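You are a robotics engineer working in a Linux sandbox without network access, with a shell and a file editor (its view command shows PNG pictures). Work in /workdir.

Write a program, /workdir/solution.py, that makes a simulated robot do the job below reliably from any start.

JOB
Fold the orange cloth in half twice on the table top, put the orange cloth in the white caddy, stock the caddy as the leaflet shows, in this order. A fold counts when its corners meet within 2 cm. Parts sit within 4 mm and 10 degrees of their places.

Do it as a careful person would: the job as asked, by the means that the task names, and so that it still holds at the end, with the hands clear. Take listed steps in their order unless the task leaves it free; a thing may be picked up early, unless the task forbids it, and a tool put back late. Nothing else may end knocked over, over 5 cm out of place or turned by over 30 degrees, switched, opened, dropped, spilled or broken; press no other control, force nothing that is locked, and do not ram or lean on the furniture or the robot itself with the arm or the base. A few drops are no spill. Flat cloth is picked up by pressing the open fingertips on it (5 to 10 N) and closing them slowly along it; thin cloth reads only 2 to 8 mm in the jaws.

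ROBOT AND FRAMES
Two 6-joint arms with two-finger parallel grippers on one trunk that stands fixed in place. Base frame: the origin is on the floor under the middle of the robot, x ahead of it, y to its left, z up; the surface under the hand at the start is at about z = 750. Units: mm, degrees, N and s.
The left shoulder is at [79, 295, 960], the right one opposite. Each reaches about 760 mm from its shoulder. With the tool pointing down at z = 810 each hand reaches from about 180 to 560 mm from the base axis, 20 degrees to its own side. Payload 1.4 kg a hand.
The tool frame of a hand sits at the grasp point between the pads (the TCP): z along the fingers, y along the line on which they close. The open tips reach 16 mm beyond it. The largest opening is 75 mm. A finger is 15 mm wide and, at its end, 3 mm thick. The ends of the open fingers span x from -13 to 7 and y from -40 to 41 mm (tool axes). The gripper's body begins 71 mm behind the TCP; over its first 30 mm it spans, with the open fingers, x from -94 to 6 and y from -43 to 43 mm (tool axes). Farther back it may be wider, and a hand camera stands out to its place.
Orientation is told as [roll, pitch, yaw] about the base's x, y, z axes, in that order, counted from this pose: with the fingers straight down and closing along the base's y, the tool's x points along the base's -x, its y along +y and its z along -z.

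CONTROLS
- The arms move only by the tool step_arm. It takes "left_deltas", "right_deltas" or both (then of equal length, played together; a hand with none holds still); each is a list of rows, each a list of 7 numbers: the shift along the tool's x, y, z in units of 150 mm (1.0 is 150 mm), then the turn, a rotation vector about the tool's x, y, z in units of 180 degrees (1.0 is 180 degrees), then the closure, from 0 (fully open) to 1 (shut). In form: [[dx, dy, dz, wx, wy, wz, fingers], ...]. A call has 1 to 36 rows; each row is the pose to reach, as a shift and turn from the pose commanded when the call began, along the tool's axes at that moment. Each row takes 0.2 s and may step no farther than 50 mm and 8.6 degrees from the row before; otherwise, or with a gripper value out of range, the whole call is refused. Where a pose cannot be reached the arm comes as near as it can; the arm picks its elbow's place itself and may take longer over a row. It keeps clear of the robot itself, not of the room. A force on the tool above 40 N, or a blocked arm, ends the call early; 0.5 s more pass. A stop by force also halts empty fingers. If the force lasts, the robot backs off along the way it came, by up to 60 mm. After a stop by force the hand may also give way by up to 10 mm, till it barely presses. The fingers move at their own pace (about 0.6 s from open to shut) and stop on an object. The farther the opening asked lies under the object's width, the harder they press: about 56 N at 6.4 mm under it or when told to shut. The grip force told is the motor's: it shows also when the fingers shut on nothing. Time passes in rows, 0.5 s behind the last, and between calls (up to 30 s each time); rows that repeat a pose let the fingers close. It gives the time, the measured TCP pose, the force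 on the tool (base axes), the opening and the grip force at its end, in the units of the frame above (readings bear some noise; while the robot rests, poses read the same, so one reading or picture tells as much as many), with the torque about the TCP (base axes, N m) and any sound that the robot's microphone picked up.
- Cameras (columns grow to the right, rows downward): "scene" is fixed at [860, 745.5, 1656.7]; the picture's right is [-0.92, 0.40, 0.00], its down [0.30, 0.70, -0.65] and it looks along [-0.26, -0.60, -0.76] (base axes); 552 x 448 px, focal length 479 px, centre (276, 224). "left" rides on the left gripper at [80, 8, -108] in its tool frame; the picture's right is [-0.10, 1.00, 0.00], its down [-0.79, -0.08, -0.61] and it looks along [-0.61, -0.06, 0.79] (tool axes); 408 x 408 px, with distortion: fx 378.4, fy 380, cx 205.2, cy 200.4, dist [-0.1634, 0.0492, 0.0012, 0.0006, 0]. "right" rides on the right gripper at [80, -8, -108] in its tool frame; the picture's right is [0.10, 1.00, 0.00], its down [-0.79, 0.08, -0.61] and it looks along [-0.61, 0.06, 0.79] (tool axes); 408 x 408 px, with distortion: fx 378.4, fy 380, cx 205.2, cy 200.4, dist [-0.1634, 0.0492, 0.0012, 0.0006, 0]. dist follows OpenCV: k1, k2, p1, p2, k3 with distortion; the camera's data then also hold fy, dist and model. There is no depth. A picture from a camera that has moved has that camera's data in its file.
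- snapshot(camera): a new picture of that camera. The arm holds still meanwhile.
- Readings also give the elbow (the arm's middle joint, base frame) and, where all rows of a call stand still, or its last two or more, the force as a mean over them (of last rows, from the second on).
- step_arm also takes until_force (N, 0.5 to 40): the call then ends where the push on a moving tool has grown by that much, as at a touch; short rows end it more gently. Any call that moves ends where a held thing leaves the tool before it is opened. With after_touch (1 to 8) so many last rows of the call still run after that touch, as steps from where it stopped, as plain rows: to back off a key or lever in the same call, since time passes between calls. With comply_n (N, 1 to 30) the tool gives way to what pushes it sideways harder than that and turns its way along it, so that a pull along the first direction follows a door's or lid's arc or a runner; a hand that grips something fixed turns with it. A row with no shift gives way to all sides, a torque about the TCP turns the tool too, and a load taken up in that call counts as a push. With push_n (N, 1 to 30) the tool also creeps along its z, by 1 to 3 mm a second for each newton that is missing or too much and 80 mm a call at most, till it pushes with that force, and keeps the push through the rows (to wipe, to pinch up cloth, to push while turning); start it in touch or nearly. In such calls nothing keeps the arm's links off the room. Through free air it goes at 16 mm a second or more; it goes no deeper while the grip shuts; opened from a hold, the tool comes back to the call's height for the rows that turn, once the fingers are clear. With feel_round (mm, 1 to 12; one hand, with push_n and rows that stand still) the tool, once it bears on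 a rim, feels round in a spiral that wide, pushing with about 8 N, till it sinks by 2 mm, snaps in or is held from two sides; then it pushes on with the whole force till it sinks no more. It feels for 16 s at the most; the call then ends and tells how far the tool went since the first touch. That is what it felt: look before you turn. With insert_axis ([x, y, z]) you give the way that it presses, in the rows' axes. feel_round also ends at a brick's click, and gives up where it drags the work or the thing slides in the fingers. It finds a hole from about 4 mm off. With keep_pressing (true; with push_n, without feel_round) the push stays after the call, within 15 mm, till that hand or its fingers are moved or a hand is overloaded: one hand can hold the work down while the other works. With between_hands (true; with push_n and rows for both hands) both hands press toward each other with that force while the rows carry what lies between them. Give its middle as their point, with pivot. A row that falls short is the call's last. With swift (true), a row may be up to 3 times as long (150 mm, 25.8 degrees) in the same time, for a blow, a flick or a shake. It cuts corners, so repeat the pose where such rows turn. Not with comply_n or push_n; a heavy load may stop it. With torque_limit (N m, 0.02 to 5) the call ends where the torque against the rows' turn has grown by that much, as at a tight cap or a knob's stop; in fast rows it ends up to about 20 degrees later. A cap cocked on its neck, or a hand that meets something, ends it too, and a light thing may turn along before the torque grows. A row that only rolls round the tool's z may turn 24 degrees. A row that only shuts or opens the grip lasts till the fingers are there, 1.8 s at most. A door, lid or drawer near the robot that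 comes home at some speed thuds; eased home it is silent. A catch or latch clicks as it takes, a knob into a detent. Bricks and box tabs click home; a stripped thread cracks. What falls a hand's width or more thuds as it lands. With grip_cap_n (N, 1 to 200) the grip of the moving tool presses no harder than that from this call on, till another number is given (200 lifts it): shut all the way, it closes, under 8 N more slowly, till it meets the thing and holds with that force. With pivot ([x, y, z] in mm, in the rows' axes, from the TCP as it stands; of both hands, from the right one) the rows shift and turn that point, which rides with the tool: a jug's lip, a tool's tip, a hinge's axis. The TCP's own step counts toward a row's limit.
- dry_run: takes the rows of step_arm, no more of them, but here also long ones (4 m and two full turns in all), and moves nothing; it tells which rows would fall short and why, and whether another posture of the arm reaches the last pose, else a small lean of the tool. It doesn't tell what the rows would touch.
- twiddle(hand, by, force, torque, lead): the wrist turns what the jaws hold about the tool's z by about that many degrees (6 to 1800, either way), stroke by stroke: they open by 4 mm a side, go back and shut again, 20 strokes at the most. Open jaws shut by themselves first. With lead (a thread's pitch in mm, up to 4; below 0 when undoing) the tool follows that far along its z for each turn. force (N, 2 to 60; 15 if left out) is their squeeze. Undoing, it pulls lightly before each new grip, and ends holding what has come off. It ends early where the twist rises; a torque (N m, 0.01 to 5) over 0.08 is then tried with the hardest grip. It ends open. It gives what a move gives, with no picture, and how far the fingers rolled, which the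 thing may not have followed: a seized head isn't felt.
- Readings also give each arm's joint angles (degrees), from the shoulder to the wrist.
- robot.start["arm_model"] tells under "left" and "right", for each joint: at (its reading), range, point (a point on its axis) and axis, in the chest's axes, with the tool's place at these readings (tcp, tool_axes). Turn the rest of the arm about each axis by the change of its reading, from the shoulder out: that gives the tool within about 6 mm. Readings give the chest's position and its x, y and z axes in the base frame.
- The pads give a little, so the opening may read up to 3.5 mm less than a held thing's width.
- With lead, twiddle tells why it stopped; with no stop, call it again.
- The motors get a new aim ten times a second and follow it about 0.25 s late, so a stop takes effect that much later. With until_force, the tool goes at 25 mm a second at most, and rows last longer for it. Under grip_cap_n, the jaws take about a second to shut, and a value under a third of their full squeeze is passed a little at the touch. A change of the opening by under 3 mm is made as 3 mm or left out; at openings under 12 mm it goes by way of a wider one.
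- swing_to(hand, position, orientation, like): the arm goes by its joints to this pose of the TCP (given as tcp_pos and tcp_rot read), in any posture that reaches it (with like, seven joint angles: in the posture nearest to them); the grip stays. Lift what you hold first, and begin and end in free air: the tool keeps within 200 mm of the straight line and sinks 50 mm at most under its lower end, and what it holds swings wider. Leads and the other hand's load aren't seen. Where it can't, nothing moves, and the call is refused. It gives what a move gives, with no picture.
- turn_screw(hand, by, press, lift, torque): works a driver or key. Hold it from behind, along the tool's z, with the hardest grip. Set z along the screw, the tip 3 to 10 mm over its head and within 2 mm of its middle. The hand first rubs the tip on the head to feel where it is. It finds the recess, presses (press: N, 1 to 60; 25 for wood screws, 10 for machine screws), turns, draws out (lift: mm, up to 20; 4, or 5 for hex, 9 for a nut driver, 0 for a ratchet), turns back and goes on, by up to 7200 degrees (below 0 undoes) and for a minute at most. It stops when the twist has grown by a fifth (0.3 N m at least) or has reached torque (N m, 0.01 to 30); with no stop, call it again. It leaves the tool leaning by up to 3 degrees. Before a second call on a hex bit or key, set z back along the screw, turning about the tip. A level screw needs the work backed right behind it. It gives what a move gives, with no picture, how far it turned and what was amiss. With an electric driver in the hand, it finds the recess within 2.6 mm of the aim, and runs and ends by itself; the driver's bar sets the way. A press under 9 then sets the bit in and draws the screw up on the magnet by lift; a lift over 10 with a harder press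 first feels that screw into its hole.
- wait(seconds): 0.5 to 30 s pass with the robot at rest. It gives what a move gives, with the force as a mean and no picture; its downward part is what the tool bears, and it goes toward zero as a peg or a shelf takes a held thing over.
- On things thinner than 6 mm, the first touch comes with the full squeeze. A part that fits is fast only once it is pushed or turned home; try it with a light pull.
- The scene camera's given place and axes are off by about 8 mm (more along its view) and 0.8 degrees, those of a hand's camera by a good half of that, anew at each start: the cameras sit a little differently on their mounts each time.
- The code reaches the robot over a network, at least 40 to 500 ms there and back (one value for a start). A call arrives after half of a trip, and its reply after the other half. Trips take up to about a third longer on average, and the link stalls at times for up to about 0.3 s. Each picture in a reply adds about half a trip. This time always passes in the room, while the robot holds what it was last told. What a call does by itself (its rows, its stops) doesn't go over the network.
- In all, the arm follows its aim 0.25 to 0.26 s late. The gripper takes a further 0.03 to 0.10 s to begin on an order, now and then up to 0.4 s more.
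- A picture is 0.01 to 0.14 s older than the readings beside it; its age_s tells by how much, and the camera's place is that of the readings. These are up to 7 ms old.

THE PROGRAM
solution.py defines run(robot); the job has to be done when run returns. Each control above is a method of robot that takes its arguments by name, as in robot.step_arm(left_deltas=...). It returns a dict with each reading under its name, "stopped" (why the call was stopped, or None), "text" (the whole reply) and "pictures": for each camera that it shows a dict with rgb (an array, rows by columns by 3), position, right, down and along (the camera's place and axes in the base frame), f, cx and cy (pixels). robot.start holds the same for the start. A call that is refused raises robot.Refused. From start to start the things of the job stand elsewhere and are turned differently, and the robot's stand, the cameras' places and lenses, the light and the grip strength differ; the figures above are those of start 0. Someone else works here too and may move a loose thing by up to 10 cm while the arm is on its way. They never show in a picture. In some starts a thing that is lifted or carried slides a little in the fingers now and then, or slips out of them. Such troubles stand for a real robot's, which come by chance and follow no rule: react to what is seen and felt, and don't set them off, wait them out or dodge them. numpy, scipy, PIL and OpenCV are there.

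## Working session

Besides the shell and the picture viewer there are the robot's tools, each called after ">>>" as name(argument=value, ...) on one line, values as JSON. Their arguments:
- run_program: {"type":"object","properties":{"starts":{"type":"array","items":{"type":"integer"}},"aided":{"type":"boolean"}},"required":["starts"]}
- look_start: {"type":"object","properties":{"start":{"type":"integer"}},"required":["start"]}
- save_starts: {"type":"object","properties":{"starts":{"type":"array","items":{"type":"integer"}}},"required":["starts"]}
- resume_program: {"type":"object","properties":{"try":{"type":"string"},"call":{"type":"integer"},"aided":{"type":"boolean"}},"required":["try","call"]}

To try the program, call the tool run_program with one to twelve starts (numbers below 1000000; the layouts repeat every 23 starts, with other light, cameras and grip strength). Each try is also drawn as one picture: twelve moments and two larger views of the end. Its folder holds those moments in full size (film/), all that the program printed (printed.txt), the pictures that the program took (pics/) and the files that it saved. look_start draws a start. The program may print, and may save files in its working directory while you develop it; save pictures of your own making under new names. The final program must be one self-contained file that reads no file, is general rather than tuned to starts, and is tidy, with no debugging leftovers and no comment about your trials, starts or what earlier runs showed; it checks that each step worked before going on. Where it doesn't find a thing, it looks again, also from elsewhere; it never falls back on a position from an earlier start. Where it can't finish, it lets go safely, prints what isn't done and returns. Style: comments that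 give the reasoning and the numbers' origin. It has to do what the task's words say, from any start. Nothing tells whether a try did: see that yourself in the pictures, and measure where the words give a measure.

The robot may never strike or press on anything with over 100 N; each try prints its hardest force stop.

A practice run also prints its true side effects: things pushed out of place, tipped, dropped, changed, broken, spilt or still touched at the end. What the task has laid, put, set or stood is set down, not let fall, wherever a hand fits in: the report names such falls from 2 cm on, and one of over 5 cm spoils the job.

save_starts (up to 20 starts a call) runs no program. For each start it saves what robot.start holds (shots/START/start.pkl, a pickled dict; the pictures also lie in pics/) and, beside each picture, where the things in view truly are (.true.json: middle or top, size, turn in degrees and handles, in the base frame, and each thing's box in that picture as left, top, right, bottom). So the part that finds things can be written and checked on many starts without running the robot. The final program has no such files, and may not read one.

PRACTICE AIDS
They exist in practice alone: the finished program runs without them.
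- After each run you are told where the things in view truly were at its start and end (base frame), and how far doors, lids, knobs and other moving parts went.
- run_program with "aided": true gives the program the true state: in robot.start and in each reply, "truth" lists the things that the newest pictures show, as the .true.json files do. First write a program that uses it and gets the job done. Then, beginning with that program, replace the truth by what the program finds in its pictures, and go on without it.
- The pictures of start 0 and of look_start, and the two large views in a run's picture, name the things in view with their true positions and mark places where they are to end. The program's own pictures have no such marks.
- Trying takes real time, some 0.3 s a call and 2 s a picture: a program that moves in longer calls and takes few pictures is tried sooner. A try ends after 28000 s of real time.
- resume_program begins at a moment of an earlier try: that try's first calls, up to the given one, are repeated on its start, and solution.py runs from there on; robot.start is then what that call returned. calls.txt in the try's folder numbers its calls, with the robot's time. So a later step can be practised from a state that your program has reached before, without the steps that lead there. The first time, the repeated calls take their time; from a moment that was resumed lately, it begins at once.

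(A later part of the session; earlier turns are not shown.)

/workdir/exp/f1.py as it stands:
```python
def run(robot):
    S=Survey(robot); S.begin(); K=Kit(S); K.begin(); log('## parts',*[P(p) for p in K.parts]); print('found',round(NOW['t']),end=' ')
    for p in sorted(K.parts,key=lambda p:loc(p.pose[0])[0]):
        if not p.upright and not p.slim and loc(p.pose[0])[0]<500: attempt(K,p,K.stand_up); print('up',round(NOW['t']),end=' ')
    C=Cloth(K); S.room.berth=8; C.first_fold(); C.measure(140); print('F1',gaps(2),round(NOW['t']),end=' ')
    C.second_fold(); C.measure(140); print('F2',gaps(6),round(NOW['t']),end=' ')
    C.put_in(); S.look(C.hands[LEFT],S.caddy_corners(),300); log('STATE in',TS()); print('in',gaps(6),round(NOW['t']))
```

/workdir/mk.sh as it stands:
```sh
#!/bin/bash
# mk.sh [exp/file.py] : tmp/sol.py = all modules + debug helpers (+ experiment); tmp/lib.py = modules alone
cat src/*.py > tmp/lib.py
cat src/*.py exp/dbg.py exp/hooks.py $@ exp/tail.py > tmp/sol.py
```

```bash
cd /workdir; cat src/20_arm.py src/25_shape.py
```

```text
# ------------------------------------------------------------------ moving the arms

class Trouble(Exception):
    """A step that cannot be carried out as planned."""


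FULL_GAP = 75.0
ROW_MM, ROW_DEG, MAX_ROWS = 48.0, 8.3, 36    # just inside the limits of step_arm
# Friction lets each joint trail its command by about this many degrees. These are first guesses:
# every free move refines them.
JOINT_PLAY = vec(0.42, 1.1, 0.95, 0.9, 0.85, 0.85)
JOINT_GIVE = vec(0.5, 0.5, 0.42, 2.2, 3.5, 3.5)    # degrees per N m, from pressing on the table
# The gears' slack: a link stays this far behind its motor (measured with the hand cameras).
BACKLASH = vec(0.2, 0.07, 0.05, 0.05, 0.1, 0.1)
# Why the tool is not where it is read, each with its usual size: zero errors of the six joints
# (degrees), shift (mm) and turn of the tool, shift and turn of the arm's foot.
FLAW_SIZES = np.r_[0.6, 0.6, 0.9, 2.0, 1.6, 1.2, [2.5] * 3, 0.4, 0.4, 0.9, [3.0] * 3, 0.6, 0.6, 0.3]
FLAW_GROUPS = [6, 9, 12, 15]


def flawed(side, q, flaws):
    joint, tool_shift, tool_turn, base_shift, base_turn = np.split(flaws, FLAW_GROUPS)
    place, axes = forward(side, q + joint)
    foot = turn(base_turn)
    return TURRET[side] + base_shift + (place + axes @ tool_shift - TURRET[side]) @ foot.T, foot @ axes @ turn(tool_turn)


def sample(ways, speed):
    """One pose per 0.2 s row along straight pieces through equally many poses per way, easing in and out."""
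    spans = np.max([[max(mm / (0.2 * speed), deg / np.clip(0.06 * speed, 3, 7), 1e-3)
                     for mm, deg in map(apart, way[:-1], way[1:])] for way in ways], 0)
    marks = np.r_[0, np.cumsum(spans)]
    steps = np.r_[0.5, np.ones(int(np.ceil(marks[-1] - 1.3))), 0.55, 0.25] if marks[-1] > 1.3 else np.ones(2)
    where = np.interp(np.cumsum(steps) / steps.sum() * marks[-1], marks, np.arange(len(marks)))
    index = np.minimum(where.astype(int), len(marks) - 2)
    return [[blend(way[i], way[i + 1], w - i) for i, w in zip(index, where)] for way in ways]


class Arm:
    """One arm. Poses given to it and taken from it are true ones, not the motors' readings."""

    def __init__(self, robot, side):
        self.robot, self.side = robot, side
        self.flaws = np.zeros(len(FLAW_SIZES))
        self.opening = FULL_GAP
        self.load = np.zeros((0, 4))    # what the hand holds, as balls in tool axes
        # Per joint: the middle and the half width of its play, their covariance, and the side of
        # the play (-1 to 1) that the command is on.
        self.play = np.c_[np.zeros(6), JOINT_PLAY]
        self.play_cov = np.tile(np.diag([0.05, 0.03]), (6, 1, 1))
        self.lead = np.zeros(6)
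        self.take(robot.start)
        self.command = self.reading

    def take(self, reply):
        def get(name):
            return reply[f"{self.side}_{name}"]
        self.reading = vec(*get("tcp_pos")), from_rpy(get("tcp_rot"))
        self.force, self.gap = vec(*get("wrist_force")), get("finger_gap")

    @property
    def q(self):
        return inverse(self.side, self.reading)

    @property
    def pose(self):
        return flawed(self.side, self.q - BACKLASH * self.lead, self.flaws)

    def joints(self, pose, least_bend=-np.inf):
        """The motor angles that truly give this pose."""
        joint, tool_shift, tool_turn, base_shift, base_turn = np.split(self.flaws, FLAW_GROUPS)
        back = turn(-base_turn)
        axes = back @ pose[1] @ turn(-tool_turn)
        place = TURRET[self.side] + (pose[0] - TURRET[self.side] - base_shift) @ back.T - axes @ tool_shift
        return inverse(self.side, (place, axes), least_bend) - joint

    def bearing(self, point):
        return heading(point - TURRET[self.side])

    def commands(self, path, onward=False):
        """The poses to command so that the joints, trailing by their play, follow the path. If it goes
        `onward` the way the joints have come, they keep their present trail, which is more exact."""
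        middle, half = self.play.T
        trail = inverse(self.side, self.command) - self.q
        self.lead = np.clip((trail - middle) / half, -1, 1)
        before, aims = self.q - BACKLASH * self.lead, []
        for pose, q in zip(path, np.clip(self.joints(stacked(path), 10), JOINT_LOW - 3, JOINT_HIGH + 1)):
            if apart(flawed(self.side, q, self.flaws), pose)[0] > 30:
                raise Trouble(f"the {self.side} arm cannot reach {pose[0].round()}")
            if not onward:
                self.lead = np.clip(self.lead + (q - before) / 0.1, -1, 1)
                trail = middle + self.lead * half
            aims.append(q + trail + self.lead * BACKLASH)
            before = q
        return list(zip(*forward(self.side, np.array(aims))))

    def learn(self, q_before):
        """Kalman step: a joint that has just moved freely trails by one half of its play. One that
        sticks although it trails by more shows that the play is wider."""
        trail = inverse(self.side, self.command) - self.q
        travel = abs(self.q - q_before)
        self.play_cov += np.eye(2) * 0.003 * min(1 + travel.max() / 8, 4)
        stuck = self.lead * (trail - self.play[:, 0]) > self.play[:, 1] + 0.2
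        for j in np.flatnonzero(((travel > 0.2) | stuck) & (abs(self.lead) > 0.99)):
            h = vec(1, self.lead[j])
            # Stick and slip scatter it by 0.2 degrees; after a fast move the joint is still creeping.
            noise = 0.04 + (travel[j] / 25) ** 2
            gain = self.play_cov[j] @ h / (h @ self.play_cov[j] @ h + noise)
            self.play[j] += gain * (trail[j] - h @ self.play[j])
            self.play_cov[j] -= np.outer(gain, h @ self.play_cov[j])
        self.play[:, 1] = np.clip(self.play[:, 1], 0.4 * JOINT_PLAY, 2 * JOINT_PLAY)

    def row(self, command, opening):
        place, axes = self.command
        return np.r_[axes.T @ (command[0] - place) / 150, turn_of(axes.T @ command[1]) / 180,
                     1 - opening / FULL_GAP].tolist()

    def move(self, *poses, speed=200, opening=None, free=True, **options):
        """Goes through the poses at `speed` mm/s. Returns why it was stopped, or None."""
        if opening is not None:
            self.opening = opening
        return glide({self: poses}, speed, free, **options)

    def arc(self, start, goal):
        """Poses on the way on which every joint turns evenly; it stays within reach if its ends do."""
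        a, b = self.joints(start, 10), self.joints(goal, 10)
        return list(zip(*flawed(self.side, np.linspace(a, b, int(abs(b - a).max() / 5) + 2)[1:], self.flaws)))

    def settle(self, pose, within=1.0, tries=2):
        for _ in range(tries):
            mm, deg = apart(self.pose, pose)
            if mm < within and deg < 0.6 * within:
                break
            self.move(pose, speed=60)

    def relax(self):
        """Ends a push where the hand has got to, so that it does not spring on when it comes free."""
        self.move(self.pose, speed=60, free=False)

    def leaning(self, pose, point, force):
        """The pose to aim at so that the hand, held at `pose`, pushes with `force` at `point` (tool axes).
        Aiming straight into the table instead would make the soft wrist skid."""
        q = self.joints(pose, 10)

        def place(q):
            return carried(flawed(self.side, q, self.flaws), point)

        torques = force @ jacobian(place, q)[1] * np.degrees(1e-3)
        return flawed(self.side, np.clip(q + JOINT_GIVE * torques, JOINT_LOW, JOINT_HIGH), self.flaws)

    def swing(self, pose):
        """A move by the joints. Its aim is absolute, so it also makes the command known exactly."""
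        q_before, q = self.q, self.joints(pose)
        self.lead = np.sign(q - q_before)
        command = forward(self.side, q + self.play[:, 0] + self.lead * self.play[:, 1])
        self.take(self.robot.swing_to(hand=self.side, position=command[0].tolist(),
                                      orientation=to_rpy(command[1]).tolist()))
        self.command = command
        self.learn(q_before)


def drive(paths, free=True, onward=False, openings=None, **options):
    """Plays equally long paths, given by arm, as may be an opening for each pose. Returns why they were
    stopped, or None."""
    arms = list(paths)
    q_before = [arm.q for arm in arms]
    rows, numbers = [tuple(arm.command for arm in arms)], [0]
    for number, goal in enumerate(zip(*[arm.commands(paths[arm], onward) for arm in arms])):
        last = rows[-1]
        n = int(max(max(mm / ROW_MM, deg / ROW_DEG) for mm, deg in map(apart, last, goal))) + 1
        rows += [tuple(blend(a, b, k / n) for a, b in zip(last, goal)) for k in range(1, n + 1)]
        numbers += [number] * n
    for first in range(1, len(rows), MAX_ROWS):
        part = rows[first:first + MAX_ROWS]
        deltas = {arm.side + "_deltas": [] for arm in arms}
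        for i, arm in enumerate(arms):
            for row, number in zip(part, numbers[first:]):
                arm.opening = openings[arm][number] if openings else arm.opening
                deltas[arm.side + "_deltas"].append(arm.row(row[i], arm.opening))
        reply = arms[0].robot.step_arm(**deltas, **options)
        stopped = reply["stopped"] or ("out of reach" if "out of reach" in reply["text"] else None)
        for i, arm in enumerate(arms):
            arm.take(reply)
            arm.command = part[-1][i]
            if stopped and "measured one" in stopped:
                arm.command = arm.reading
            elif stopped:
                # The command then rests on the rows' way, level with the tool.
                way = [r[i] for r in rows[first - 1:first + MAX_ROWS]]
                way = [blend(a, b, s) for a, b in zip(way[:-1], way[1:]) for s in np.linspace(0, 1, 12)]
                arm.command = min(way, key=lambda pose: np.dot(apart(pose, arm.reading), (1, 0.3)))
                arm.play_cov[:, 0, 0] += 0.3
        if stopped:
            return stopped
    if free:
        for arm, q in zip(arms, q_before):
            arm.learn(q)
    return None


def glide(ways, speed, free=True, **options):
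    """Takes each arm through its poses, all in step."""
    return drive(dict(zip(ways, sample([[arm.pose, *way] for arm, way in ways.items()], speed))), free, **options)


def grip(openings, **options):
    """Plays a row for each opening, given by arm, and leaves the arms' commands as they are."""
    deltas = {arm.side + "_deltas": [arm.row(arm.command, o) for o in rows] for arm, rows in openings.items()}
    reply = next(iter(openings)).robot.step_arm(**deltas, **options)
    for arm, rows in openings.items():
        arm.take(reply)
        arm.opening = rows[-1]
        if reply["stopped"]:
            arm.command, arm.opening = arm.reading, np.clip(arm.gap, 0, FULL_GAP)
    return reply["stopped"]


# ------------------------------------------------------------------ keeping clear

# The hand as balls (x, y, z, radius) in tool axes, after pictures of it. For a finger, y counts
# outward from its pad.
FINGER_BALLS = np.array([(x, out, z, r) for z, out, r, xs in (
    (13, 1.5, 3, (-2, 4)), (0, 2, 4, (-13, -4, 4)), (-15, 3, 5, (-22, -9, 4)), (-32, 5, 7, (-32, -14, 4)),
    (-50, 9, 10, (-55, -35, -15, 3)), (-61, 12, 12, (-92, -72, -50, -25, 0))) for x in xs], float)
BODY_BALLS = np.array([*[(x, y, -78, 16) for x in (-80, -44, -8) for y in (-30, 0, 30)],
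                       *[(-44, 0, z, 31) for z in (-105, -135, -165, -185)], (-82, 0, -100, 25),
                       *[(x, 0, -108, 8) for x in (0, 20, 40, 60)], (80, 0, -108, 24)], float)
TIP_BALLS = 10    # so many of the first balls are the fingers' ends
FINGERTIPS = vec(2, 0, 16)
SIGHT = unit(vec(-0.42, 0, 0.91))    # tool axes: the middle of what the camera sees past the open fingers
# Where a hand waits: drawn back to its own side, out of the other's way and of the scene camera's view.
PARKED = {"left": (vec(230, 470, 1000), tool(20, 20)), "right": (vec(230, -470, 1000), tool(-20, 20))}


def body(arm, pose, gap):
    """The hand, its load and the forearm as balls in the base frame."""
    finger = FINGER_BALLS + vec(0, gap / 2, 0, 0)
    hand = np.vstack([np.stack([finger, finger * vec(1, -1, 1, 1)], 1).reshape(-1, 4), BODY_BALLS, arm.load])
    # Back from the wrist: one ball on its link and six along the forearm.
    back = np.array([(0, 0, 0.6 * WRIST_LINK), *[(0, s, WRIST_LINK) for s in range(0, 260, 50)]])
    forearm = (pose[0] + pose[1] @ WRIST_IN_TOOL)[..., None, :] - back @ links(inverse(arm.side, pose))
    centres = np.concatenate([pose[0][..., None, :] + hand[:, :3] @ pose[1].swapaxes(-1, -2), forearm], -2)
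    radii = np.broadcast_to(np.r_[hand[:, 3], [40] * len(back)], centres.shape[:-1])
    return np.concatenate([centres, radii[..., None]], -1)


def clearance(balls, others):
    """For each ball, the air between it and the nearest of the others."""
    a, b = balls[..., :3], others[..., :3]
    squares = (a * a).sum(-1)[..., None] + (b * b).sum(-1)[..., None, :] - 2 * a @ b.swapaxes(-1, -2)
    return (np.sqrt(np.maximum(squares, 0)) - others[..., None, :, 3]).min(-1) - balls[..., 3]


def box(pose, xs, ys, zs):
    """A box over these ranges in a pose's frame, as its middle's pose and its half sizes."""
    low, high = np.array([xs, ys, zs], float).T
    return (carried(pose, (low + high) / 2), pose[1]), (high - low) / 2


def off_box(balls, pose, half):
    beyond = abs((balls[..., :3] - pose[0]) @ pose[1]) - half
    return norm(np.maximum(beyond, 0)) + np.minimum(beyond.max(-1), 0) - balls[..., 3]


def placed(point, axes, anchor=FINGERTIPS):
    """The pose with these axes that brings `anchor` (tool axes) to `point`."""
    place = point - (axes @ anchor[..., None])[..., 0]
    return place, np.broadcast_to(axes, (*place.shape, 3))


def fingertips(arm):
    return carried(arm.pose, FINGERTIPS)


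class Room:
    """What the hands keep clear of, by name: boxes, and things made of balls. Its frame has its origin
    on the table's near edge, x along that edge to the right and y into the table."""

    def __init__(self, arms):
        self.arms, self.frame = arms, None
        self.berth = 0    # mm that are kept from the things over and above the margins
        base = np.zeros(3), np.eye(3)
        # The robot's beam and turrets reach as far as dry_run lets a hand come. Until the table has
        # been searched, the hands stay above bottle height.
        self.boxes = {"beam": [box(base, (-100, 167), (-440, 440), (755, 852))],
                      "unknown": [box(base, (0, 2000), (-2000, 2000), (0, TABLE_Z + 125))]}
        self.things = {"turrets": np.array([(*place[:2], z, 75) for place in TURRET.values() for z in (880, 940)])}

    def at(self, x, y, z=0.0):
        return carried(self.frame, np.stack(np.broadcast_arrays(x, y, z), -1))

    def local(self, points):
        return (points - self.frame[0]) @ self.frame[1]

    def other(self, arm):
        return next(other for other in self.arms.values() if other is not arm)

    def air(self, balls, but=()):
        """For each ball of a hand, the air around it. The fingers' ends may touch the table."""
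        gaps = [clearance(balls, np.vstack([thing for name, thing in self.things.items() if name not in but])) - self.berth]
        for name, boxes in self.boxes.items():
            for one in boxes if name not in but else ():
                gaps.append(off_box(balls, *one))
                if name == "table":
                    gaps[-1] += 4    # its height is well known
                    gaps[-1][..., :TIP_BALLS] = 100
        return np.min(gaps, 0)

    def misfits(self, arm, pose, gap, but=(), margin=10):
        """By how much a pose comes too near to the joints' limits and to all that is not named in `but`."""
        balls, other = body(arm, pose, gap), self.other(arm)
        out = [6 - joint_room(arm.joints(pose)), (margin - self.air(balls, but)) / 3]
        if other.side not in but:
            out.append(crowding(balls, body(other, other.pose, other.gap)))
        return np.maximum(np.concatenate(out, -1), 0)

    def strain(self, *args, **options):
        return (self.misfits(*args, **options) ** 2).sum(-1)

    def contrive(self, wishes, gap, like):
        """Turns each hand as little as need be about its fingertips, so that it is within reach and clear;
        most readily about the table's edge, which does not twist the cloth. A wish is (point, axes) by arm.
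        Returns the poses by arm."""
        but = [arm.side for arm in wishes]

        def poses(x):
            return {arm: placed(point, turn(x[..., 3 * i:3 * i + 3] @ self.frame[1].T) @ axes)
                    for i, (arm, (point, axes)) in enumerate(wishes.items())}

        def misses(x):
            tried = poses(x)
            out = [x / np.tile((40, 15, 15), len(wishes)), *[self.misfits(arm, pose, gap, but) for arm, pose in tried.items()]]
            if len(tried) == 2:
                out.append(crowding(*[body(arm, pose, gap) for arm, pose in tried.items()]))
            return np.concatenate(out, -1)

        def slope(step):
            tried = misses(start + step + 0.01 * np.eye(len(step) + 1, len(step), -1))
            return (tried[1:] - tried[0]).T / 0.01

        start = np.concatenate([turn_of(like[arm][1] @ axes.T) @ self.frame[1] for arm, (_, axes) in wishes.items()])
        fit = least_squares(lambda step: misses(start + step), 0 * start, slope, x_scale=10, ftol=1e-3, max_nfev=25)
        return poses(start + fit.x)

    def route(self, arm, goal, but=()):
        """The clearest of the ways that rise, go over by the joints and come down, and its strain."""
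        start, gap = arm.pose, max(arm.gap, arm.opening)
        ends = self.strain(arm, stacked([start, goal]), gap, but, margin=18).max()    # no way avoids these

        def rise(pose, height, back, aside):
            way = Z - back * pose[1][:, 2] * vec(1, 1, 0) - back * toward(arm.bearing(pose[0]))
            way += aside * toward(heading(pose[0] - self.other(arm).pose[0]))
            q = arm.joints(shifted(pose, np.outer(np.linspace(0, height, int(height / 25) + 1), way)), 16)
            # Where the wrist would come near a limit, the hand leans instead.
            q[:, 3:] = np.clip(q, np.minimum(JOINT_LOW + 6, q[0]), np.maximum(JOINT_HIGH - 6, q[0]))[:, 3:]
            return list(zip(*flawed(arm.side, q, arm.flaws)))

        best = (np.inf, None, None)
        asides = (0,) if self.other(arm).side in but else (0, 0.9)
        weights = vec(1, 1, 900, 200) / 150
        for up, down, back, aside in sorted(grid(*[(0, 45, 95, 150, 210)] * 2, (0, 0.35), asides), key=weights.dot):
            detour = weights @ (up, down, back, aside)
            if best[0] < detour + 0.3:
                break
            first, last = rise(start, up, back, aside), rise(goal, down, back, aside)[::-1]
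            way = [*first[1:], *arm.arc(first[-1], last[0]), *last[1:]]
            strains = self.strain(arm, stacked(way), gap, but, margin=18)
            # Going straight up or down beside a thing is safe at any distance, crossing is not.
            strain = max(strains.max() - ends, 0) + strains[len(first) - 1:-len(last)].sum()
            best = min(best, (strain + detour, strain, way), key=lambda option: option[0])
        return best[2], best[1]

    def travel(self, arm, goal, but=(), opening=None, speed=230, ask=True):
        """Takes a hand through free air to a pose; an empty other hand that is in the way is parked."""
        other = self.other(arm)
        way, strain = self.route(arm, goal, (*but, other.side))
        if crowding(body(arm, stacked(way), arm.gap), body(other, other.pose, other.gap)).any():
            if ask and not len(other.load):
                self.park(other, ask=False)
            way, strain = self.route(arm, goal, but)
        if strain > 300:
            raise Trouble(f"the {arm.side} hand has no clear way")
        stopped = arm.move(*way, speed=speed, opening=opening)
        if stopped == "out of reach":    # the robot finds the arms too near to each other
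            self.step_aside(arm)
            stopped = arm.move(*self.route(arm, goal, but)[0], speed=speed)
        if stopped:
            raise Trouble(f"the {arm.side} hand was stopped on its way: {stopped}")

    def step_aside(self, arm):
        """Moves a hand by 60 mm to where it has the most room."""
        poses = placed(arm.pose[0] + 60 * unit(grid((-1, 0, 1), (-1, 0, 1), (0.3, 1))), arm.pose[1], np.zeros(3))
        arm.move(chosen(poses, self.strain(arm, poses, arm.gap, margin=25).argmin()), speed=100)

    def park(self, arm, ask=True):
        if apart(arm.pose, PARKED[arm.side])[0] > 40:
            self.travel(arm, PARKED[arm.side], ask=ask)


def crowding(balls, others):
    """By how much two arms are too near. The robot's own check refuses moves from about 35 mm on."""
    return np.maximum(50 - clearance(balls, others), 0) / 4
```

```bash
cd /workdir; tail -15 tmp/fk/log.txt | cut -c1-250; cat exp/hooks.py; cat exp/tail.py; cat exp/dbg.py
```

```text
       ~~~~~~~~~~^^^^^^^^^^^^^^^^^^^^^^^^^^^^^^^^^^^^^^^^^^^^^^^^^^^^^^^^^^^^^^^^^^^^^^^^^^^^^^^
  File "/workdir/tmp/sol.py", line 2544, in scoop
    state('scooped',next(iter(takes)))
    ~~~~~^^^^^^^^^^^^^^^^^^^^^^^^^^^^^
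  File "/workdir/tmp/sol.py", line 2528, in state
    log('STATE',tag,len(LOG)-1,TS())
                               ~~^^
  File "/workdir/tmp/sol.py", line 2523, in TS
    C=TC(); return '' if C is None else 'T '+' '.join(','.join(str(round(x)) for x in c) for c in C)
  File "/workdir/tmp/sol.py", line 2518, in TC
    F=true_frame(); C=(vec(*c['own_corners'])-F[0])@F[1]
  File "/workdir/tmp/sol.py", line 2512, in true_frame
    c=next(c for c in (find(t,'white caddy','top') for t in [NOW['robot'].start.get('truth')]+[e['truth'] for e in LOG]) if c)
StopIteration

TN=dict(zip(OUTLINES,('sealed blue spray','small refill bottle','small water bottle','orange funnel','neck brush')))
def P(part): return None if part.pose is None else (loc(part.pose[0]),part.pose[1][:,2].round(2))
def hook(cls,name,show):
    f=getattr(cls,name)
    def g(s,*a,**k):
        t=time.process_time(); r=f(s,*a,**k); log('##',name,*show(s,r,*a),f'{time.process_time()-t:.1f}s'); return r
    setattr(cls,name,g)
def tl(l): return round(np.degrees(np.arctan2(-l[1][2,0],-l[1][2,2])))
hook(Kit,'check',lambda s,r,p,v,pose,*a:(p.name,round(r[1],2),loc(r[0][0]),r[0][0]-pose[0],p.level))
hook(Kit,'plan',lambda s,r,p,*a:(p.name,r and (r[0].side,tl(r[1]),r[1][0].round(),loc(r[2][0]))))
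hook(Kit,'in_hand',lambda s,r,v,*a:(r,s.hold[0],round(heading(s.hold[1][::-2,2]),1),loc(s.held[0])))
hook(Stocking,'sight_seat',lambda s,r,p,*a:(None if r is None else (r-s.seat(p),loc(r)),))
hook(Stocking,'sits',lambda s,r,p,v,*a:(p.name,r))
hook(Stocking,'wall_grip',lambda s,r,*a:(r[0].side,r[1][0],tl(r[1])))
hook(Stocking,'locate',lambda s,r,*a:(s.spot(),))
def true_frame():
    if 'F' not in NOW:
        c=next(c for c in (find(t,'white caddy','top') for t in [NOW['robot'].start.get('truth')]+[e['truth'] for e in LOG]) if c)
        f=flat_pose(vec(*c['top'][:2],c['yaw'])); NOW['F']=carried(f,-170*Y),f[1]
    return NOW['F']
def TC(truth=None):
    c=find(truth or NOW['truth'],'orange cloth')
    if c is None: return None
    F=true_frame(); C=(vec(*c['own_corners'])-F[0])@F[1]
    if 'idx' not in NOW: NOW['idx']=[int((C[:,:2]@d).argmax()) for d in((-1,-1),(1,-1),(1,1),(-1,1))]
    return C[NOW['idx']]
def TS():
    if not NOW['robot'].start.get('truth'): return ''
    C=TC(); return '' if C is None else 'T '+' '.join(','.join(str(round(x)) for x in c) for c in C)
def state(tag,arm=None):
    if not NOW['robot'].start.get('truth'): return
    if arm: NOW['S'].picture(arm)
    else: scene()
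    log('STATE',tag,len(LOG)-1,TS())
def gaps(n):
    C=TC(); return None if C is None else [round(norm((C[i]-C[j])[:2])) for i,j in((0,3),(1,2),(0,1),(2,3),(0,2),(1,3))[:n]]
hook(Cloth,'measure',lambda s,r,*a:(s.corners.ravel(),TS()))
hook(Cloth,'rim_below',lambda s,r,*a:(len(r[0]),TS()))
hook(Cloth,'has_moved',lambda s,r,*a:(r,))
hook(Cloth,'rolling',lambda s,r,*a:(round(r[0],1),r[1],r[2].side,r[3],r[4]))
hook(Cloth,'lay',lambda s,r,*a:(a[1],))
hook(Cloth,'choose',lambda s,r,*a:(round(r[0],1),))
hook(Cloth,'drag',lambda s,r,*a:(a[0].ravel(),a[1].ravel()))
_cc=cloth_corner
def cloth_corner(*a):
    r=_cc(*a); log('corner',a[1:],r); return r
_scoop=Cloth.scoop
def scoop(s,takes):
    r=_scoop(s,takes); log('## scoop',r,[(a.side[0],t[0],t[1],a.gap,s.tip(a),s.hooks.get(a)) for a,t in takes.items()]); print('s',*[a.gap for a in takes],end=' ')
    state('scooped',next(iter(takes)))
    return r
Cloth.scoop=scoop
_lg=Cloth.let_go
def let_go(s,jaws):
    state('laid '+str([(s.tip(a),s.hooks[a],jaws[a]) for a in jaws]).replace('array',''),next(iter(jaws)))
    _lg(s,jaws); state('free',next(iter(jaws)))
Cloth.let_go=let_go
_con=Room.contrive
def contrive(s,w,*a):
    r=_con(s,w,*a); d={a.side[0]:(loc(w[a][0]).round(),(turn_of(r[a][1]@w[a][1].T)@s.frame[1]).round(),round(float(s.strain(a,r[a],4,('left','right'))),1)) for a in w}
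    d={k:v for k,v in d.items() if abs(v[1]).max()>4 or v[2]>1}
    if d: log('  contrive',str(d).replace('array',''))
    return r
Room.contrive=contrive
def attempt(K,part,f):
    for k in range(4):
        try: return f(part)
        except Cramped as e: log('CRAMPED',e); print('[cramped]',end=' '); K.make_room(part)
        except Trouble as e: log('TROUBLE',traceback.format_exc()); print(f'[{e}]',end=' '); K.after_trouble()
    raise Trouble('gave up')


_run=run
def run(robot):
    try: _run(Spy(robot))
    except Exception as e:
        log(traceback.format_exc()); print('CRASH',repr(e)[:200])
    finally: save()


# ---- development only
import pickle, os, time, traceback
np.set_printoptions(suppress=True,precision=1,linewidth=220)
LOG=[]; NOW={}; _F=open('log.txt','w')
START=int(os.getcwd().split('start')[-1]) if 'start' in os.getcwd() else int(os.environ.get('K',0))
def log(*a): print(f"{NOW.get('t',0):6.1f} c{NOW.get('n',0)}",*a,file=_F,flush=True)
def extra(r): return ' '.join(l for l in r['text'].split('\n') if not l.startswith(('left_','right_','chest','time_s','stopped','truth','left joints','right joints')))[:200]
class Spy:
    def __init__(s,r): s.r=r; s.start=r.start; s.Refused=r.Refused; NOW['robot']=s; NOW['truth']=r.start.get('truth')
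    def __getattr__(s,n):
        def f(**k):
            o=getattr(s.r,n)(**k); NOW['t']=o.get('time_s',NOW.get('t',0)); NOW['n']=NOW.get('n',0)+1; NOW['reply']=o
            if n=='snapshot': NOW['truth']=o.get('truth')
            return o
        return f
def loc(p): 
    r=NOW['S'].room
    return p if r.frame is None else r.local(p)
_drive=drive
def drive(paths,free=True,**o):
    s=_drive(paths,free,**o)
    for a,p in paths.items():
        log('  go',a.side[0],len(p),loc(fingertips(a)),'e',a.pose[0]-p[-1][0],turn_of(a.pose[1]@p[-1][1].T),'F',a.force,'gap',a.gap,s or '',extra(NOW['reply']) if s else '')
    return s
_grip=grip
def grip(o,**k):
    s=_grip(o,**k); log('  grip',[(a.side[0],round(r[-1],1),a.gap) for a,r in o.items()],k or '',s or ''); return s
_init=Survey.__init__
def init(s,*a): NOW['S']=s; _init(s,*a)
Survey.__init__=init
_picture=Survey.picture
def picture(s,arm):
    v=_picture(s,arm); LOG.append(dict(view=v,truth=NOW['truth'],t=NOW.get('t'),x=s.x.copy(),mounts=dict(s.mounts),frame=s.room.frame,tool=arm.pose,tag=traceback.extract_stack()[-3].name)); v.n=len(LOG)-1
    log('PIC',len(LOG)-1,arm.side,LOG[-1]['tag']); return v
Survey.picture=picture
def scene():
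    v=View(NOW['robot'].snapshot(camera='scene')['pictures']['scene']); v.side='scene'
    LOG.append(dict(view=v,truth=NOW['truth'],t=NOW.get('t'),frame=NOW['S'].room.frame,tag='scene')); return len(LOG)-1
def traced(cls,name,show=lambda r:r):
    f=getattr(cls,name)
    def g(*a,**k):
        t=time.process_time(); r=f(*a,**k); log(name,show(r),f'{time.process_time()-t:.2f}s'); return r
    setattr(cls,name,g)
traced(Survey,'see_caddy'); traced(Survey,'see_edge'); traced(Room,'route',lambda r:(len(r[0]),round(r[1],1))); traced(Survey,'vantage',lambda r:r is not None)
def find(truth,name,key='centre'):
    return next((t for t in truth or () if t['name']==name and key in t),None)
def save():
    out=[dict(e,view={k:x for k,x in vars(e['view']).items() if k not in('tone','clear')}) for e in LOG]
    S=NOW.get('S')
    pickle.dump(dict(pics=out,start=NOW['robot'].start.get('truth'),x=S and S.x,cov=S and S.cov,mounts=S and S.mounts,frame=S and S.room.frame),open('log.pkl','wb'))
```

```bash
cd /workdir; ./mk.sh exp/f1.py; cp tmp/sol.py solution.py; python -c "print(2392%23)"
```

```text
0
```

>>> run_program(starts=[2392,2393,2395,2399,2409,2410,2413,2404], aided=true)

```text
start 2392: the program ran to its end; ended at 313 s after 138 calls; force stops 0; side effects: none; picture: runs/029_start2392/film.png
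truly, at the start (base frame, mm): orange cloth middle [488.0, 83.0, 754.0], its own corners [[494.0, 257.0, 754.0], [314.0, 86.0, 753.0], [494.0, -81.0, 753.0], [648.0, 69.0, 753.0]], 97% lying open; white caddy top [723.0, 281.0, 754.0], turned -135.0 degrees; sealed blue spray middle [315.0, 48.0, 814.0], turned -55.0 degrees; small refill bottle middle [352.0, -32.0, 800.0], turned -54.0 degrees; small water bottle middle [290.0, -35.0, 800.0], turned -44.0 degrees; orange funnel middle [390.0, -92.0, 787.0], turned -54.0 degrees; neck brush middle [336.0, -130.0, 812.0], turned -54.0 degrees; kit board middle [329.0, -55.0, 769.0], turned -144.0 degrees; wiping cloth middle [429.0, -272.0, 760.0], its own corners [[439.0, -219.0, 753.0], [548.0, -249.0, 753.0], [480.0, -316.0, 760.0], [297.0, -264.0, 767.0]], 65% lying open; sponge middle [580.0, -99.0, 766.0]
truly, at the end (base frame, mm): orange cloth middle [456.0, 186.0, 756.0], its own corners [[507.0, 305.0, 759.0], [339.0, 126.0, 760.0], [321.0, 152.0, 757.0], [493.0, 318.0, 750.0]], 55% lying open; white caddy top [723.0, 281.0, 754.0], turned -135.0 degrees; sealed blue spray middle [315.0, 48.0, 814.0], turned -55.0 degrees; small refill bottle middle [352.0, -32.0, 800.0], turned -54.0 degrees; kit board middle [329.0, -55.0, 769.0], turned -144.0 degrees; white caddy middle [743.0, 261.0, 768.0], turned -135.0 degrees; sponge middle [580.0, -99.0, 766.0]; small funnel middle [665.0, -7.0, 784.0], turned -45.0 degrees; wiping cloth middle [429.0, -272.0, 760.0], its own corners [[439.0, -219.0, 753.0], [548.0, -249.0, 753.0], [480.0, -316.0, 760.0], [297.0, -264.0, 767.0]], 65% lying open; sprayer middle [740.0, -101.0, 806.0], turned -5.0 degrees; black spray button middle [740.0, -101.0, 863.0],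 slid to -0.0 (shut 0.0, open 6.0); spray bottle middle [740.0, -101.0, 798.0], turned -5.0 degrees
truly, parts that move: bottle carton lid turns from 0 (shut) to 150 (open) degrees: -0 at the start, -0 to -0 on the way, -0 at the end; black spray button slides from 0 (shut) to 6 (open) mm: -0 at the start, -0 to -0 on the way, -0 at the end
found 43 s 2.3 2.5 F1 [10, 23] 140 CRASH Trouble("the cloth could not be slid to the table's edge")

start 2393: the program ran to its end; ended at 87 s after 37 calls; force stops 0; side effects: none; picture: runs/029_start2393/film.png
truly, at the start (base frame, mm): orange cloth middle [502.0, 29.0, 754.0], its own corners [[510.0, 203.0, 754.0], [327.0, 34.0, 753.0], [505.0, -136.0, 753.0], [661.0, 13.0, 753.0]], 98% lying open; table top top [885.0, -34.0, 750.0], turned -45.0 degrees; white caddy top [723.0, 210.0, 754.0], turned -135.0 degrees; sealed blue spray middle [275.0, -134.0, 814.0], turned 153.0 degrees; small refill bottle middle [352.0, -98.0, 800.0], turned -96.0 degrees; small water bottle middle [310.0, -10.0, 794.0], turned 64.0 degrees; orange funnel middle [417.0, -164.0, 787.0], turned -45.0 degrees; neck brush middle [370.0, -211.0, 812.0], turned -45.0 degrees; wiping cloth middle [429.0, -343.0, 760.0], its own corners [[440.0, -290.0, 753.0], [548.0, -319.0, 753.0], [481.0, -387.0, 760.0], [297.0, -335.0, 767.0]], 65% lying open; bottle carton lid middle [569.0, -527.0, 878.0], turned to -0.0 degrees (shut 0.0, open 150.0); bottle carton middle [576.0, -519.0, 814.0], turned -45.0 degrees; kit board middle [351.0, -138.0, 769.0], turned -135.0 degrees
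truly, at the end (base frame, mm): orange cloth middle [490.0, 66.0, 753.0], its own corners [[495.0, 242.0, 750.0], [316.0, 69.0, 749.0], [489.0, -104.0, 753.0], [655.0, 59.0, 753.0]], 100% lying open; table top top [885.0, -34.0, 750.0], turned -45.0 degrees; white caddy top [723.0, 210.0, 754.0], turned -135.0 degrees; sealed blue spray middle [275.0, -134.0, 814.0], turned 153.0 degrees; small refill bottle middle [352.0, -98.0, 800.0], turned -96.0 degrees; small water bottle middle [310.0, -10.0, 794.0], turned 64.0 degrees; orange funnel middle [417.0, -164.0, 787.0], turned -45.0 degrees; neck brush middle [370.0, -211.0, 812.0], turned -45.0 degrees; kit board middle [351.0, -138.0, 769.0], turned -135.0 degrees; sponge middle [580.0, -169.0, 766.0]; white caddy middle [743.0, 191.0, 768.0], turned -135.0 degrees; small funnel middle [665.0, -78.0, 784.0], turned -45.0 degrees; wiping cloth middle [429.0, -343.0, 760.0], its own corners [[440.0, -290.0, 753.0], [548.0, -319.0, 753.0], [481.0, -387.0, 760.0], [297.0, -335.0, 767.0]], 65% lying open
truly, parts that move: bottle carton lid turns from 0 (shut) to 150 (open) degrees: -0 at the start, -0 to -0 on the way, -0 at the end; black spray button slides from 0 (shut) to 6 (open) mm: -0 at the start, -0 to -0 on the way, -0 at the end; white spray button slides from 0 (shut) to 6 (open) mm: -0 at the start, -0 to -0 on the way, -0 at the end
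found 50 CRASH Trouble('the left hand was stopped on its way: out of reach')

start 2395: the program ran to its end; ended at 285 s after 149 calls; force stops 0; side effects: none; picture: runs/029_start2395/film.png
truly, at the start (base frame, mm): orange cloth middle [499.0, -54.0, 754.0], its own corners [[489.0, 120.0, 754.0], [325.0, -67.0, 753.0], [520.0, -217.0, 753.0], [659.0, -52.0, 753.0]], 98% lying open; white caddy top [723.0, 139.0, 754.0], turned -135.0 degrees; sealed blue spray middle [354.0, -176.0, 814.0], turned -60.0 degrees; small refill bottle middle [260.0, -170.0, 800.0], turned -151.0 degrees; small water bottle middle [335.0, -119.0, 800.0], turned 18.0 degrees; orange funnel middle [386.0, -241.0, 787.0], turned -60.0 degrees; neck brush middle [329.0, -274.0, 812.0], turned -60.0 degrees; kit board middle [330.0, -199.0, 769.0], turned -150.0 degrees; wiping cloth middle [429.0, -414.0, 760.0], its own corners [[439.0, -360.0, 753.0], [548.0, -390.0, 753.0], [480.0, -458.0, 760.0], [297.0, -405.0, 767.0]], 65% lying open; sponge middle [580.0, -240.0, 766.0]; small funnel middle [665.0, -148.0, 784.0], turned -45.0 degrees; black spray button middle [740.0, -243.0, 863.0], slid to -0.0 (shut 0.0, open 6.0); label middle [635.0, -404.0, 751.0], turned -45.0 degrees; sprayer middle [740.0, -243.0, 806.0], turned -5.0 degrees; label middle [659.0, -380.0, 751.0], turned -45.0 degrees; spray bottle middle [740.0, -243.0, 798.0], turned -5.0 degrees
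truly, at the end (base frame, mm): orange cloth middle [743.0, 136.0, 773.0], its own corners [[764.0, 208.0, 770.0], [745.0, 217.0, 771.0], [743.0, 210.0, 780.0], [765.0, 203.0, 763.0]], 24% lying open; white caddy top [723.0, 139.0, 754.0], turned -135.0 degrees; sealed blue spray middle [354.0, -176.0, 814.0], turned -60.0 degrees; small refill bottle middle [260.0, -170.0, 800.0], turned -151.0 degrees; small water bottle middle [335.0, -119.0, 800.0], turned 18.0 degrees; orange funnel middle [386.0, -241.0, 787.0], turned -60.0 degrees; neck brush middle [329.0, -274.0, 812.0], turned -60.0 degrees; wiping cloth middle [429.0, -414.0, 760.0], its own corners [[439.0, -360.0, 753.0], [548.0, -390.0, 753.0], [480.0, -458.0, 760.0], [297.0, -405.0, 767.0]], 65% lying open; kit board middle [330.0, -199.0, 769.0], turned -150.0 degrees; bottle carton lid middle [569.0, -598.0, 878.0], turned to -0.0 degrees (shut 0.0, open 150.0); bottle carton middle [576.0, -590.0, 814.0], turned -45.0 degrees
truly, parts that move: black spray button slides from 0 (shut) to 6 (open) mm: -0 at the start, -0 to -0 on the way, -0 at the end; bottle carton lid turns from 0 (shut) to 150 (open) degrees: -0 at the start, -0 to -0 on the way, -0 at the end; white spray button slides from 0 (shut) to 6 (open) mm: -0 at the start, -0 to -0 on the way, -0 at the end
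found 47 s 2.5 2.4 F1 [2, 1] 127 s 4.4 F2 [2, 11, 22, 13, 15, 20] 221 s 8.7 in [5, 7, 21, 23, 21, 24] 285

start 2399: the program ran to its end; ended at 251 s after 124 calls; force stops 0; side effects: none; picture: runs/029_start2399/film.png
truly, at the start (base frame, mm): orange cloth middle [549.0, 127.0, 754.0], its own corners [[557.0, 301.0, 754.0], [375.0, 132.0, 753.0], [553.0, -38.0, 753.0], [708.0, 111.0, 753.0]], 98% lying open; table top top [920.0, 72.0, 750.0], turned -45.0 degrees; white caddy top [759.0, 316.0, 754.0], turned -135.0 degrees; sealed blue spray middle [251.0, -78.0, 766.0], turned 121.0 degrees; small refill bottle middle [365.0, -24.0, 800.0], turned 66.0 degrees; small water bottle middle [318.0, 21.0, 800.0], turned 43.0 degrees; orange funnel middle [461.0, -35.0, 787.0], turned 46.0 degrees; neck brush middle [389.0, -107.0, 812.0], turned -59.0 degrees; kit board middle [388.0, -32.0, 769.0], turned -149.0 degrees; wiping cloth middle [465.0, -237.0, 760.0], its own corners [[475.0, -184.0, 753.0], [583.0, -213.0, 753.0], [516.0, -281.0, 760.0], [332.0, -229.0, 767.0]], 65% lying open; sponge middle [615.0, -64.0, 766.0]; label middle [670.0, -227.0, 751.0], turned -45.0 degrees; bottle carton lid middle [604.0, -421.0, 878.0], turned to -0.0 degrees (shut 0.0, open 150.0); label middle [694.0, -203.0, 751.0], turned -45.0 degrees
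truly, at the end (base frame, mm): orange cloth middle [758.0, 296.0, 772.0], its own corners [[770.0, 370.0, 762.0], [759.0, 375.0, 761.0], [751.0, 369.0, 768.0], [780.0, 361.0, 761.0]], 24% lying open; table top top [920.0, 72.0, 750.0], turned -45.0 degrees; white caddy top [759.0, 316.0, 754.0], turned -135.0 degrees; sealed blue spray middle [251.0, -78.0, 766.0], turned 121.0 degrees; small refill bottle middle [365.0, -24.0, 800.0], turned 66.0 degrees; small water bottle middle [318.0, 21.0, 800.0], turned 43.0 degrees; orange funnel middle [461.0, -35.0, 787.0], turned 46.0 degrees; neck brush middle [389.0, -107.0, 812.0], turned -59.0 degrees; bottle carton lid middle [604.0, -421.0, 878.0], turned to -0.0 degrees (shut 0.0, open 150.0); wiping cloth middle [465.0, -237.0, 760.0], its own corners [[475.0, -184.0, 753.0], [583.0, -213.0, 753.0], [516.0, -281.0, 760.0], [332.0, -229.0, 767.0]], 65% lying open; small funnel middle [700.0, 28.0, 784.0], turned -45.0 degrees; kit board middle [388.0, -32.0, 769.0], turned -149.0 degrees; bottle carton middle [612.0, -414.0, 814.0], turned -45.0 degrees; sponge middle [615.0, -64.0, 766.0]
truly, parts that move: bottle carton lid turns from 0 (shut) to 150 (open) degrees: -0 at the start, -0 to -0 on the way, -0 at the end; black spray button slides from 0 (shut) to 6 (open) mm: -0 at the start, -0 to -0 on the way, -0 at the end; white spray button slides from 0 (shut) to 6 (open) mm: -0 at the start, -0 to -0 on the way, -0 at the end
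found 44 s 2.0 3.4 F1 [8, 4] 140 s 4.8 F2 [9, 6, 8, 18, 10, 18] 206 s 8.2 in [13, 10, 12, 30, 19, 25] 251

start 2409: the program ran to its end; ended at 253 s after 131 calls; force stops 0; side effects: none; picture: runs/029_start2409/film.png
truly, at the start (base frame, mm): orange cloth middle [498.0, -82.0, 754.0], its own corners [[375.0, 41.0, 754.0], [376.0, -207.0, 753.0], [621.0, -190.0, 753.0], [616.0, 25.0, 753.0]], 97% lying open; white caddy top [513.0, 210.0, 754.0], turned -90.0 degrees; sealed blue spray middle [402.0, -267.0, 814.0], turned -135.0 degrees; small refill bottle middle [467.0, -237.0, 800.0], turned 64.0 degrees; small water bottle middle [417.0, -352.0, 800.0], turned -4.0 degrees; orange funnel middle [531.0, -246.0, 787.0], turned 12.0 degrees; neck brush middle [545.0, -311.0, 812.0], turned 12.0 degrees; white caddy middle [541.0, 210.0, 768.0], turned -90.0 degrees; kit board middle [474.0, -287.0, 769.0], turned -78.0 degrees
truly, at the end (base frame, mm): orange cloth middle [533.0, 237.0, 772.0], its own corners [[505.0, 318.0, 768.0], [472.0, 282.0, 757.0], [476.0, 281.0, 766.0], [498.0, 305.0, 757.0]], 25% lying open; white caddy top [513.0, 210.0, 754.0], turned -90.0 degrees; sealed blue spray middle [402.0, -267.0, 814.0], turned -135.0 degrees; small refill bottle middle [467.0, -237.0, 800.0], turned 64.0 degrees; small water bottle middle [417.0, -352.0, 800.0], turned -4.0 degrees; orange funnel middle [531.0, -246.0, 787.0], turned 12.0 degrees; neck brush middle [545.0, -311.0, 812.0], turned 12.0 degrees; white caddy middle [541.0, 210.0, 768.0], turned -90.0 degrees; kit board middle [474.0, -287.0, 769.0], turned -78.0 degrees
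truly, parts that move: black spray button slides from 0 (shut) to 6 (open) mm: -0 at the start, -0 to -0 on the way, -0 at the end
found 45 s 2.4 2.2 F1 [9, 9] 114 s 5.9 F2 [10, 8, 46, 30, 37, 38] 186 s 7.3 in [15, 4, 49, 33, 47, 35] 252

start 2410: the program ran to its end; ended at 451 s after 249 calls; force stops 0; side effects: none; picture: runs/029_start2410/film.png
truly, at the start (base frame, mm): orange cloth middle [474.0, 5.0, 754.0], its own corners [[467.0, 179.0, 754.0], [300.0, -5.0, 753.0], [492.0, -158.0, 753.0], [634.0, 4.0, 753.0]], 98% lying open; table top top [850.0, -70.0, 750.0], turned -45.0 degrees; white caddy top [688.0, 175.0, 754.0], turned -135.0 degrees; sealed blue spray middle [272.0, -198.0, 814.0], turned -25.0 degrees; small refill bottle middle [282.0, -72.0, 800.0], turned 171.0 degrees; small water bottle middle [244.0, -124.0, 800.0], turned 50.0 degrees; orange funnel middle [424.0, -204.0, 781.0], turned -110.0 degrees; neck brush middle [291.0, -240.0, 812.0], turned -53.0 degrees; kit board middle [283.0, -166.0, 769.0], turned -143.0 degrees; wiping cloth middle [394.0, -378.0, 760.0], its own corners [[404.0, -325.0, 753.0], [512.0, -355.0, 753.0], [445.0, -422.0, 760.0], [262.0, -370.0, 767.0]], 65% lying open; sponge middle [544.0, -205.0, 766.0]; small funnel middle [629.0, -113.0, 784.0], turned -45.0 degrees; label middle [599.0, -369.0, 751.0], turned -45.0 degrees; black spray button middle [705.0, -207.0, 863.0], slid to -0.0 (shut 0.0, open 6.0); label middle [623.0, -345.0, 751.0], turned -45.0 degrees; sprayer middle [705.0, -207.0, 806.0], turned -5.0 degrees
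truly, at the end (base frame, mm): orange cloth middle [690.0, 163.0, 767.0], its own corners [[705.0, 246.0, 757.0], [676.0, 255.0, 757.0], [671.0, 241.0, 763.0], [576.0, 137.0, 757.0]], 36% lying open; white caddy top [688.0, 175.0, 754.0], turned -135.0 degrees; sealed blue spray middle [272.0, -198.0, 814.0], turned -25.0 degrees; small refill bottle middle [282.0, -72.0, 800.0], turned 171.0 degrees; small water bottle middle [244.0, -124.0, 800.0], turned 50.0 degrees; orange funnel middle [424.0, -204.0, 781.0], turned -110.0 degrees; neck brush middle [291.0, -240.0, 812.0], turned -53.0 degrees; wiping cloth middle [394.0, -378.0, 760.0], its own corners [[404.0, -325.0, 753.0], [512.0, -355.0, 753.0], [445.0, -422.0, 760.0], [262.0, -370.0, 767.0]], 65% lying open; bottle carton lid middle [533.0, -563.0, 878.0], turned to -0.0 degrees (shut 0.0, open 150.0); kit board middle [283.0, -166.0, 769.0], turned -143.0 degrees; bottle carton middle [541.0, -555.0, 814.0], turned -45.0 degrees
truly, parts that move: black spray button slides from 0 (shut) to 6 (open) mm: -0 at the start, -0 to -0 on the way, -0 at the end; bottle carton lid turns from 0 (shut) to 150 (open) degrees: -0 at the start, -0 to -0 on the way, -0 at the end; white spray button slides from 0 (shut) to 6 (open) mm: -0 at the start, -0 to -0 on the way, -0 at the end
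found 49 s 2.5 3.6 F1 [4, 3] 133 s 75.0 s 4.5 F2 [4, 6, 33, 41, 37, 37] 298 s 74.8 s 74.5 s 8.1 in [169, 15, 30, 141, 34, 155] 450

start 2413: the program ran to its end; ended at 277 s after 128 calls; force stops 0; side effects: none; picture: runs/029_start2413/film.png
truly, at the start (base frame, mm): orange cloth middle [438.0, 331.0, 754.0], its own corners [[331.0, 468.0, 754.0], [302.0, 222.0, 753.0], [547.0, 208.0, 753.0], [569.0, 423.0, 753.0]], 98% lying open; table top top [750.0, 552.0, 750.0], turned 0.0 degrees; white caddy top [463.0, 610.0, 754.0], turned -90.0 degrees; sealed blue spray middle [409.0, 36.0, 814.0], turned -172.0 degrees; small refill bottle middle [349.0, -34.0, 768.0], turned -6.0 degrees; small water bottle middle [334.0, 119.0, 800.0], turned 136.0 degrees; orange funnel middle [409.0, 130.0, 787.0], turned -18.0 degrees; neck brush middle [480.0, 51.0, 812.0], turned -1.0 degrees; white caddy middle [491.0, 610.0, 768.0], turned -90.0 degrees; small funnel middle [625.0, 365.0, 784.0], turned 0.0 degrees; kit board middle [415.0, 90.0, 769.0], turned -91.0 degrees; sponge middle [630.0, 240.0, 766.0]
truly, at the end (base frame, mm): orange cloth middle [310.0, 429.0, 756.0], its own corners [[293.0, 516.0, 758.0], [256.0, 481.0, 721.0], [249.0, 473.0, 740.0], [301.0, 512.0, 753.0]], 30% lying open; table top top [750.0, 552.0, 750.0], turned 0.0 degrees; white caddy top [463.0, 610.0, 754.0], turned -90.0 degrees; sealed blue spray middle [409.0, 36.0, 814.0], turned -172.0 degrees; small refill bottle middle [349.0, -34.0, 768.0], turned -6.0 degrees; small water bottle middle [334.0, 119.0, 800.0], turned 136.0 degrees; orange funnel middle [409.0, 130.0, 787.0], turned -18.0 degrees; neck brush middle [480.0, 51.0, 812.0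], turned -1.0 degrees
truly, parts that move: black spray button slides from 0 (shut) to 6 (open) mm: -0 at the start, -0 to -0 on the way, -0 at the end; white spray button slides from 0 (shut) to 6 (open) mm: -0 at the start, -0 to -0 on the way, -0 at the end
found 52 s 2.5 3.1 F1 [9, 9] 151 s 5.4 F2 [10, 9, 46, 59, 54, 50] 229 CRASH Trouble("the cloth's corners were not found")

start 2404: the program ran to its end; ended at 359 s after 178 calls; force stops 0; side effects: none; picture: runs/029_start2404/film.png
truly, at the start (base frame, mm): orange cloth middle [522.0, 104.0, 754.0], its own corners [[524.0, 278.0, 754.0], [348.0, 103.0, 753.0], [532.0, -60.0, 753.0], [682.0, 94.0, 753.0]], 96% lying open; white caddy top [723.0, 281.0, 754.0], turned -135.0 degrees; sealed blue spray middle [443.0, -92.0, 814.0], turned -132.0 degrees; small refill bottle middle [256.0, -65.0, 800.0], turned -27.0 degrees; small water bottle middle [372.0, -32.0, 800.0], turned -82.0 degrees; orange funnel middle [305.0, 60.0, 781.0], turned -44.0 degrees; neck brush middle [350.0, -137.0, 812.0], turned -45.0 degrees; bottle carton lid middle [569.0, -457.0, 878.0], turned to -0.0 degrees (shut 0.0, open 150.0); kit board middle [331.0, -65.0, 769.0], turned -135.0 degrees; wiping cloth middle [429.0, -272.0, 760.0], its own corners [[439.0, -219.0, 753.0], [548.0, -249.0, 753.0], [480.0, -316.0, 760.0], [297.0, -264.0, 767.0]], 65% lying open; bottle carton middle [576.0, -449.0, 814.0], turned -45.0 degrees; sponge middle [580.0, -99.0, 766.0]; small funnel middle [665.0, -7.0, 784.0], turned -45.0 degrees
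truly, at the end (base frame, mm): orange cloth middle [453.0, 178.0, 756.0], its own corners [[499.0, 300.0, 759.0], [341.0, 114.0, 759.0], [317.0, 143.0, 758.0], [491.0, 312.0, 750.0]], 57% lying open; white caddy top [723.0, 281.0, 754.0], turned -135.0 degrees; sealed blue spray middle [443.0, -92.0, 814.0], turned -132.0 degrees; small refill bottle middle [256.0, -65.0, 800.0], turned -27.0 degrees; small water bottle middle [372.0, -32.0, 800.0], turned -82.0 degrees; orange funnel middle [305.0, 60.0, 781.0], turned -44.0 degrees; neck brush middle [350.0, -137.0, 812.0], turned -45.0 degrees; kit board middle [331.0, -65.0, 769.0], turned -135.0 degrees; sponge middle [580.0, -99.0, 766.0]; small funnel middle [665.0, -7.0, 784.0], turned -45.0 degrees; bottle carton lid middle [569.0, -457.0, 878.0], turned to -0.0 degrees (shut 0.0, open 150.0); wiping cloth middle [429.0, -272.0, 760.0], its own corners [[439.0, -219.0, 753.0], [548.0, -249.0, 753.0], [480.0, -316.0, 760.0], [297.0, -264.0, 767.0]], 65% lying open; bottle carton middle [576.0, -449.0, 814.0], turned -45.0 degrees; white caddy middle [743.0, 261.0, 768.0], turned -135.0 degrees
truly, parts that move: bottle carton lid turns from 0 (shut) to 150 (open) degrees: -0 at the start, -0 to -0 on the way, -0 at the end; black spray button slides from 0 (shut) to 6 (open) mm: -0 at the start, -0 to -0 on the way, -0 at the end; white spray button slides from 0 (shut) to 6 (open) mm: -0 at the start, -0 to -0 on the way, -0 at the end
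found 43 s 2.4 2.6 F1 [12, 27] 150 s 68.2 s 68.6 s 69.0 s 69.0 CRASH Trouble("the folded cloth's end could not be taken")
```

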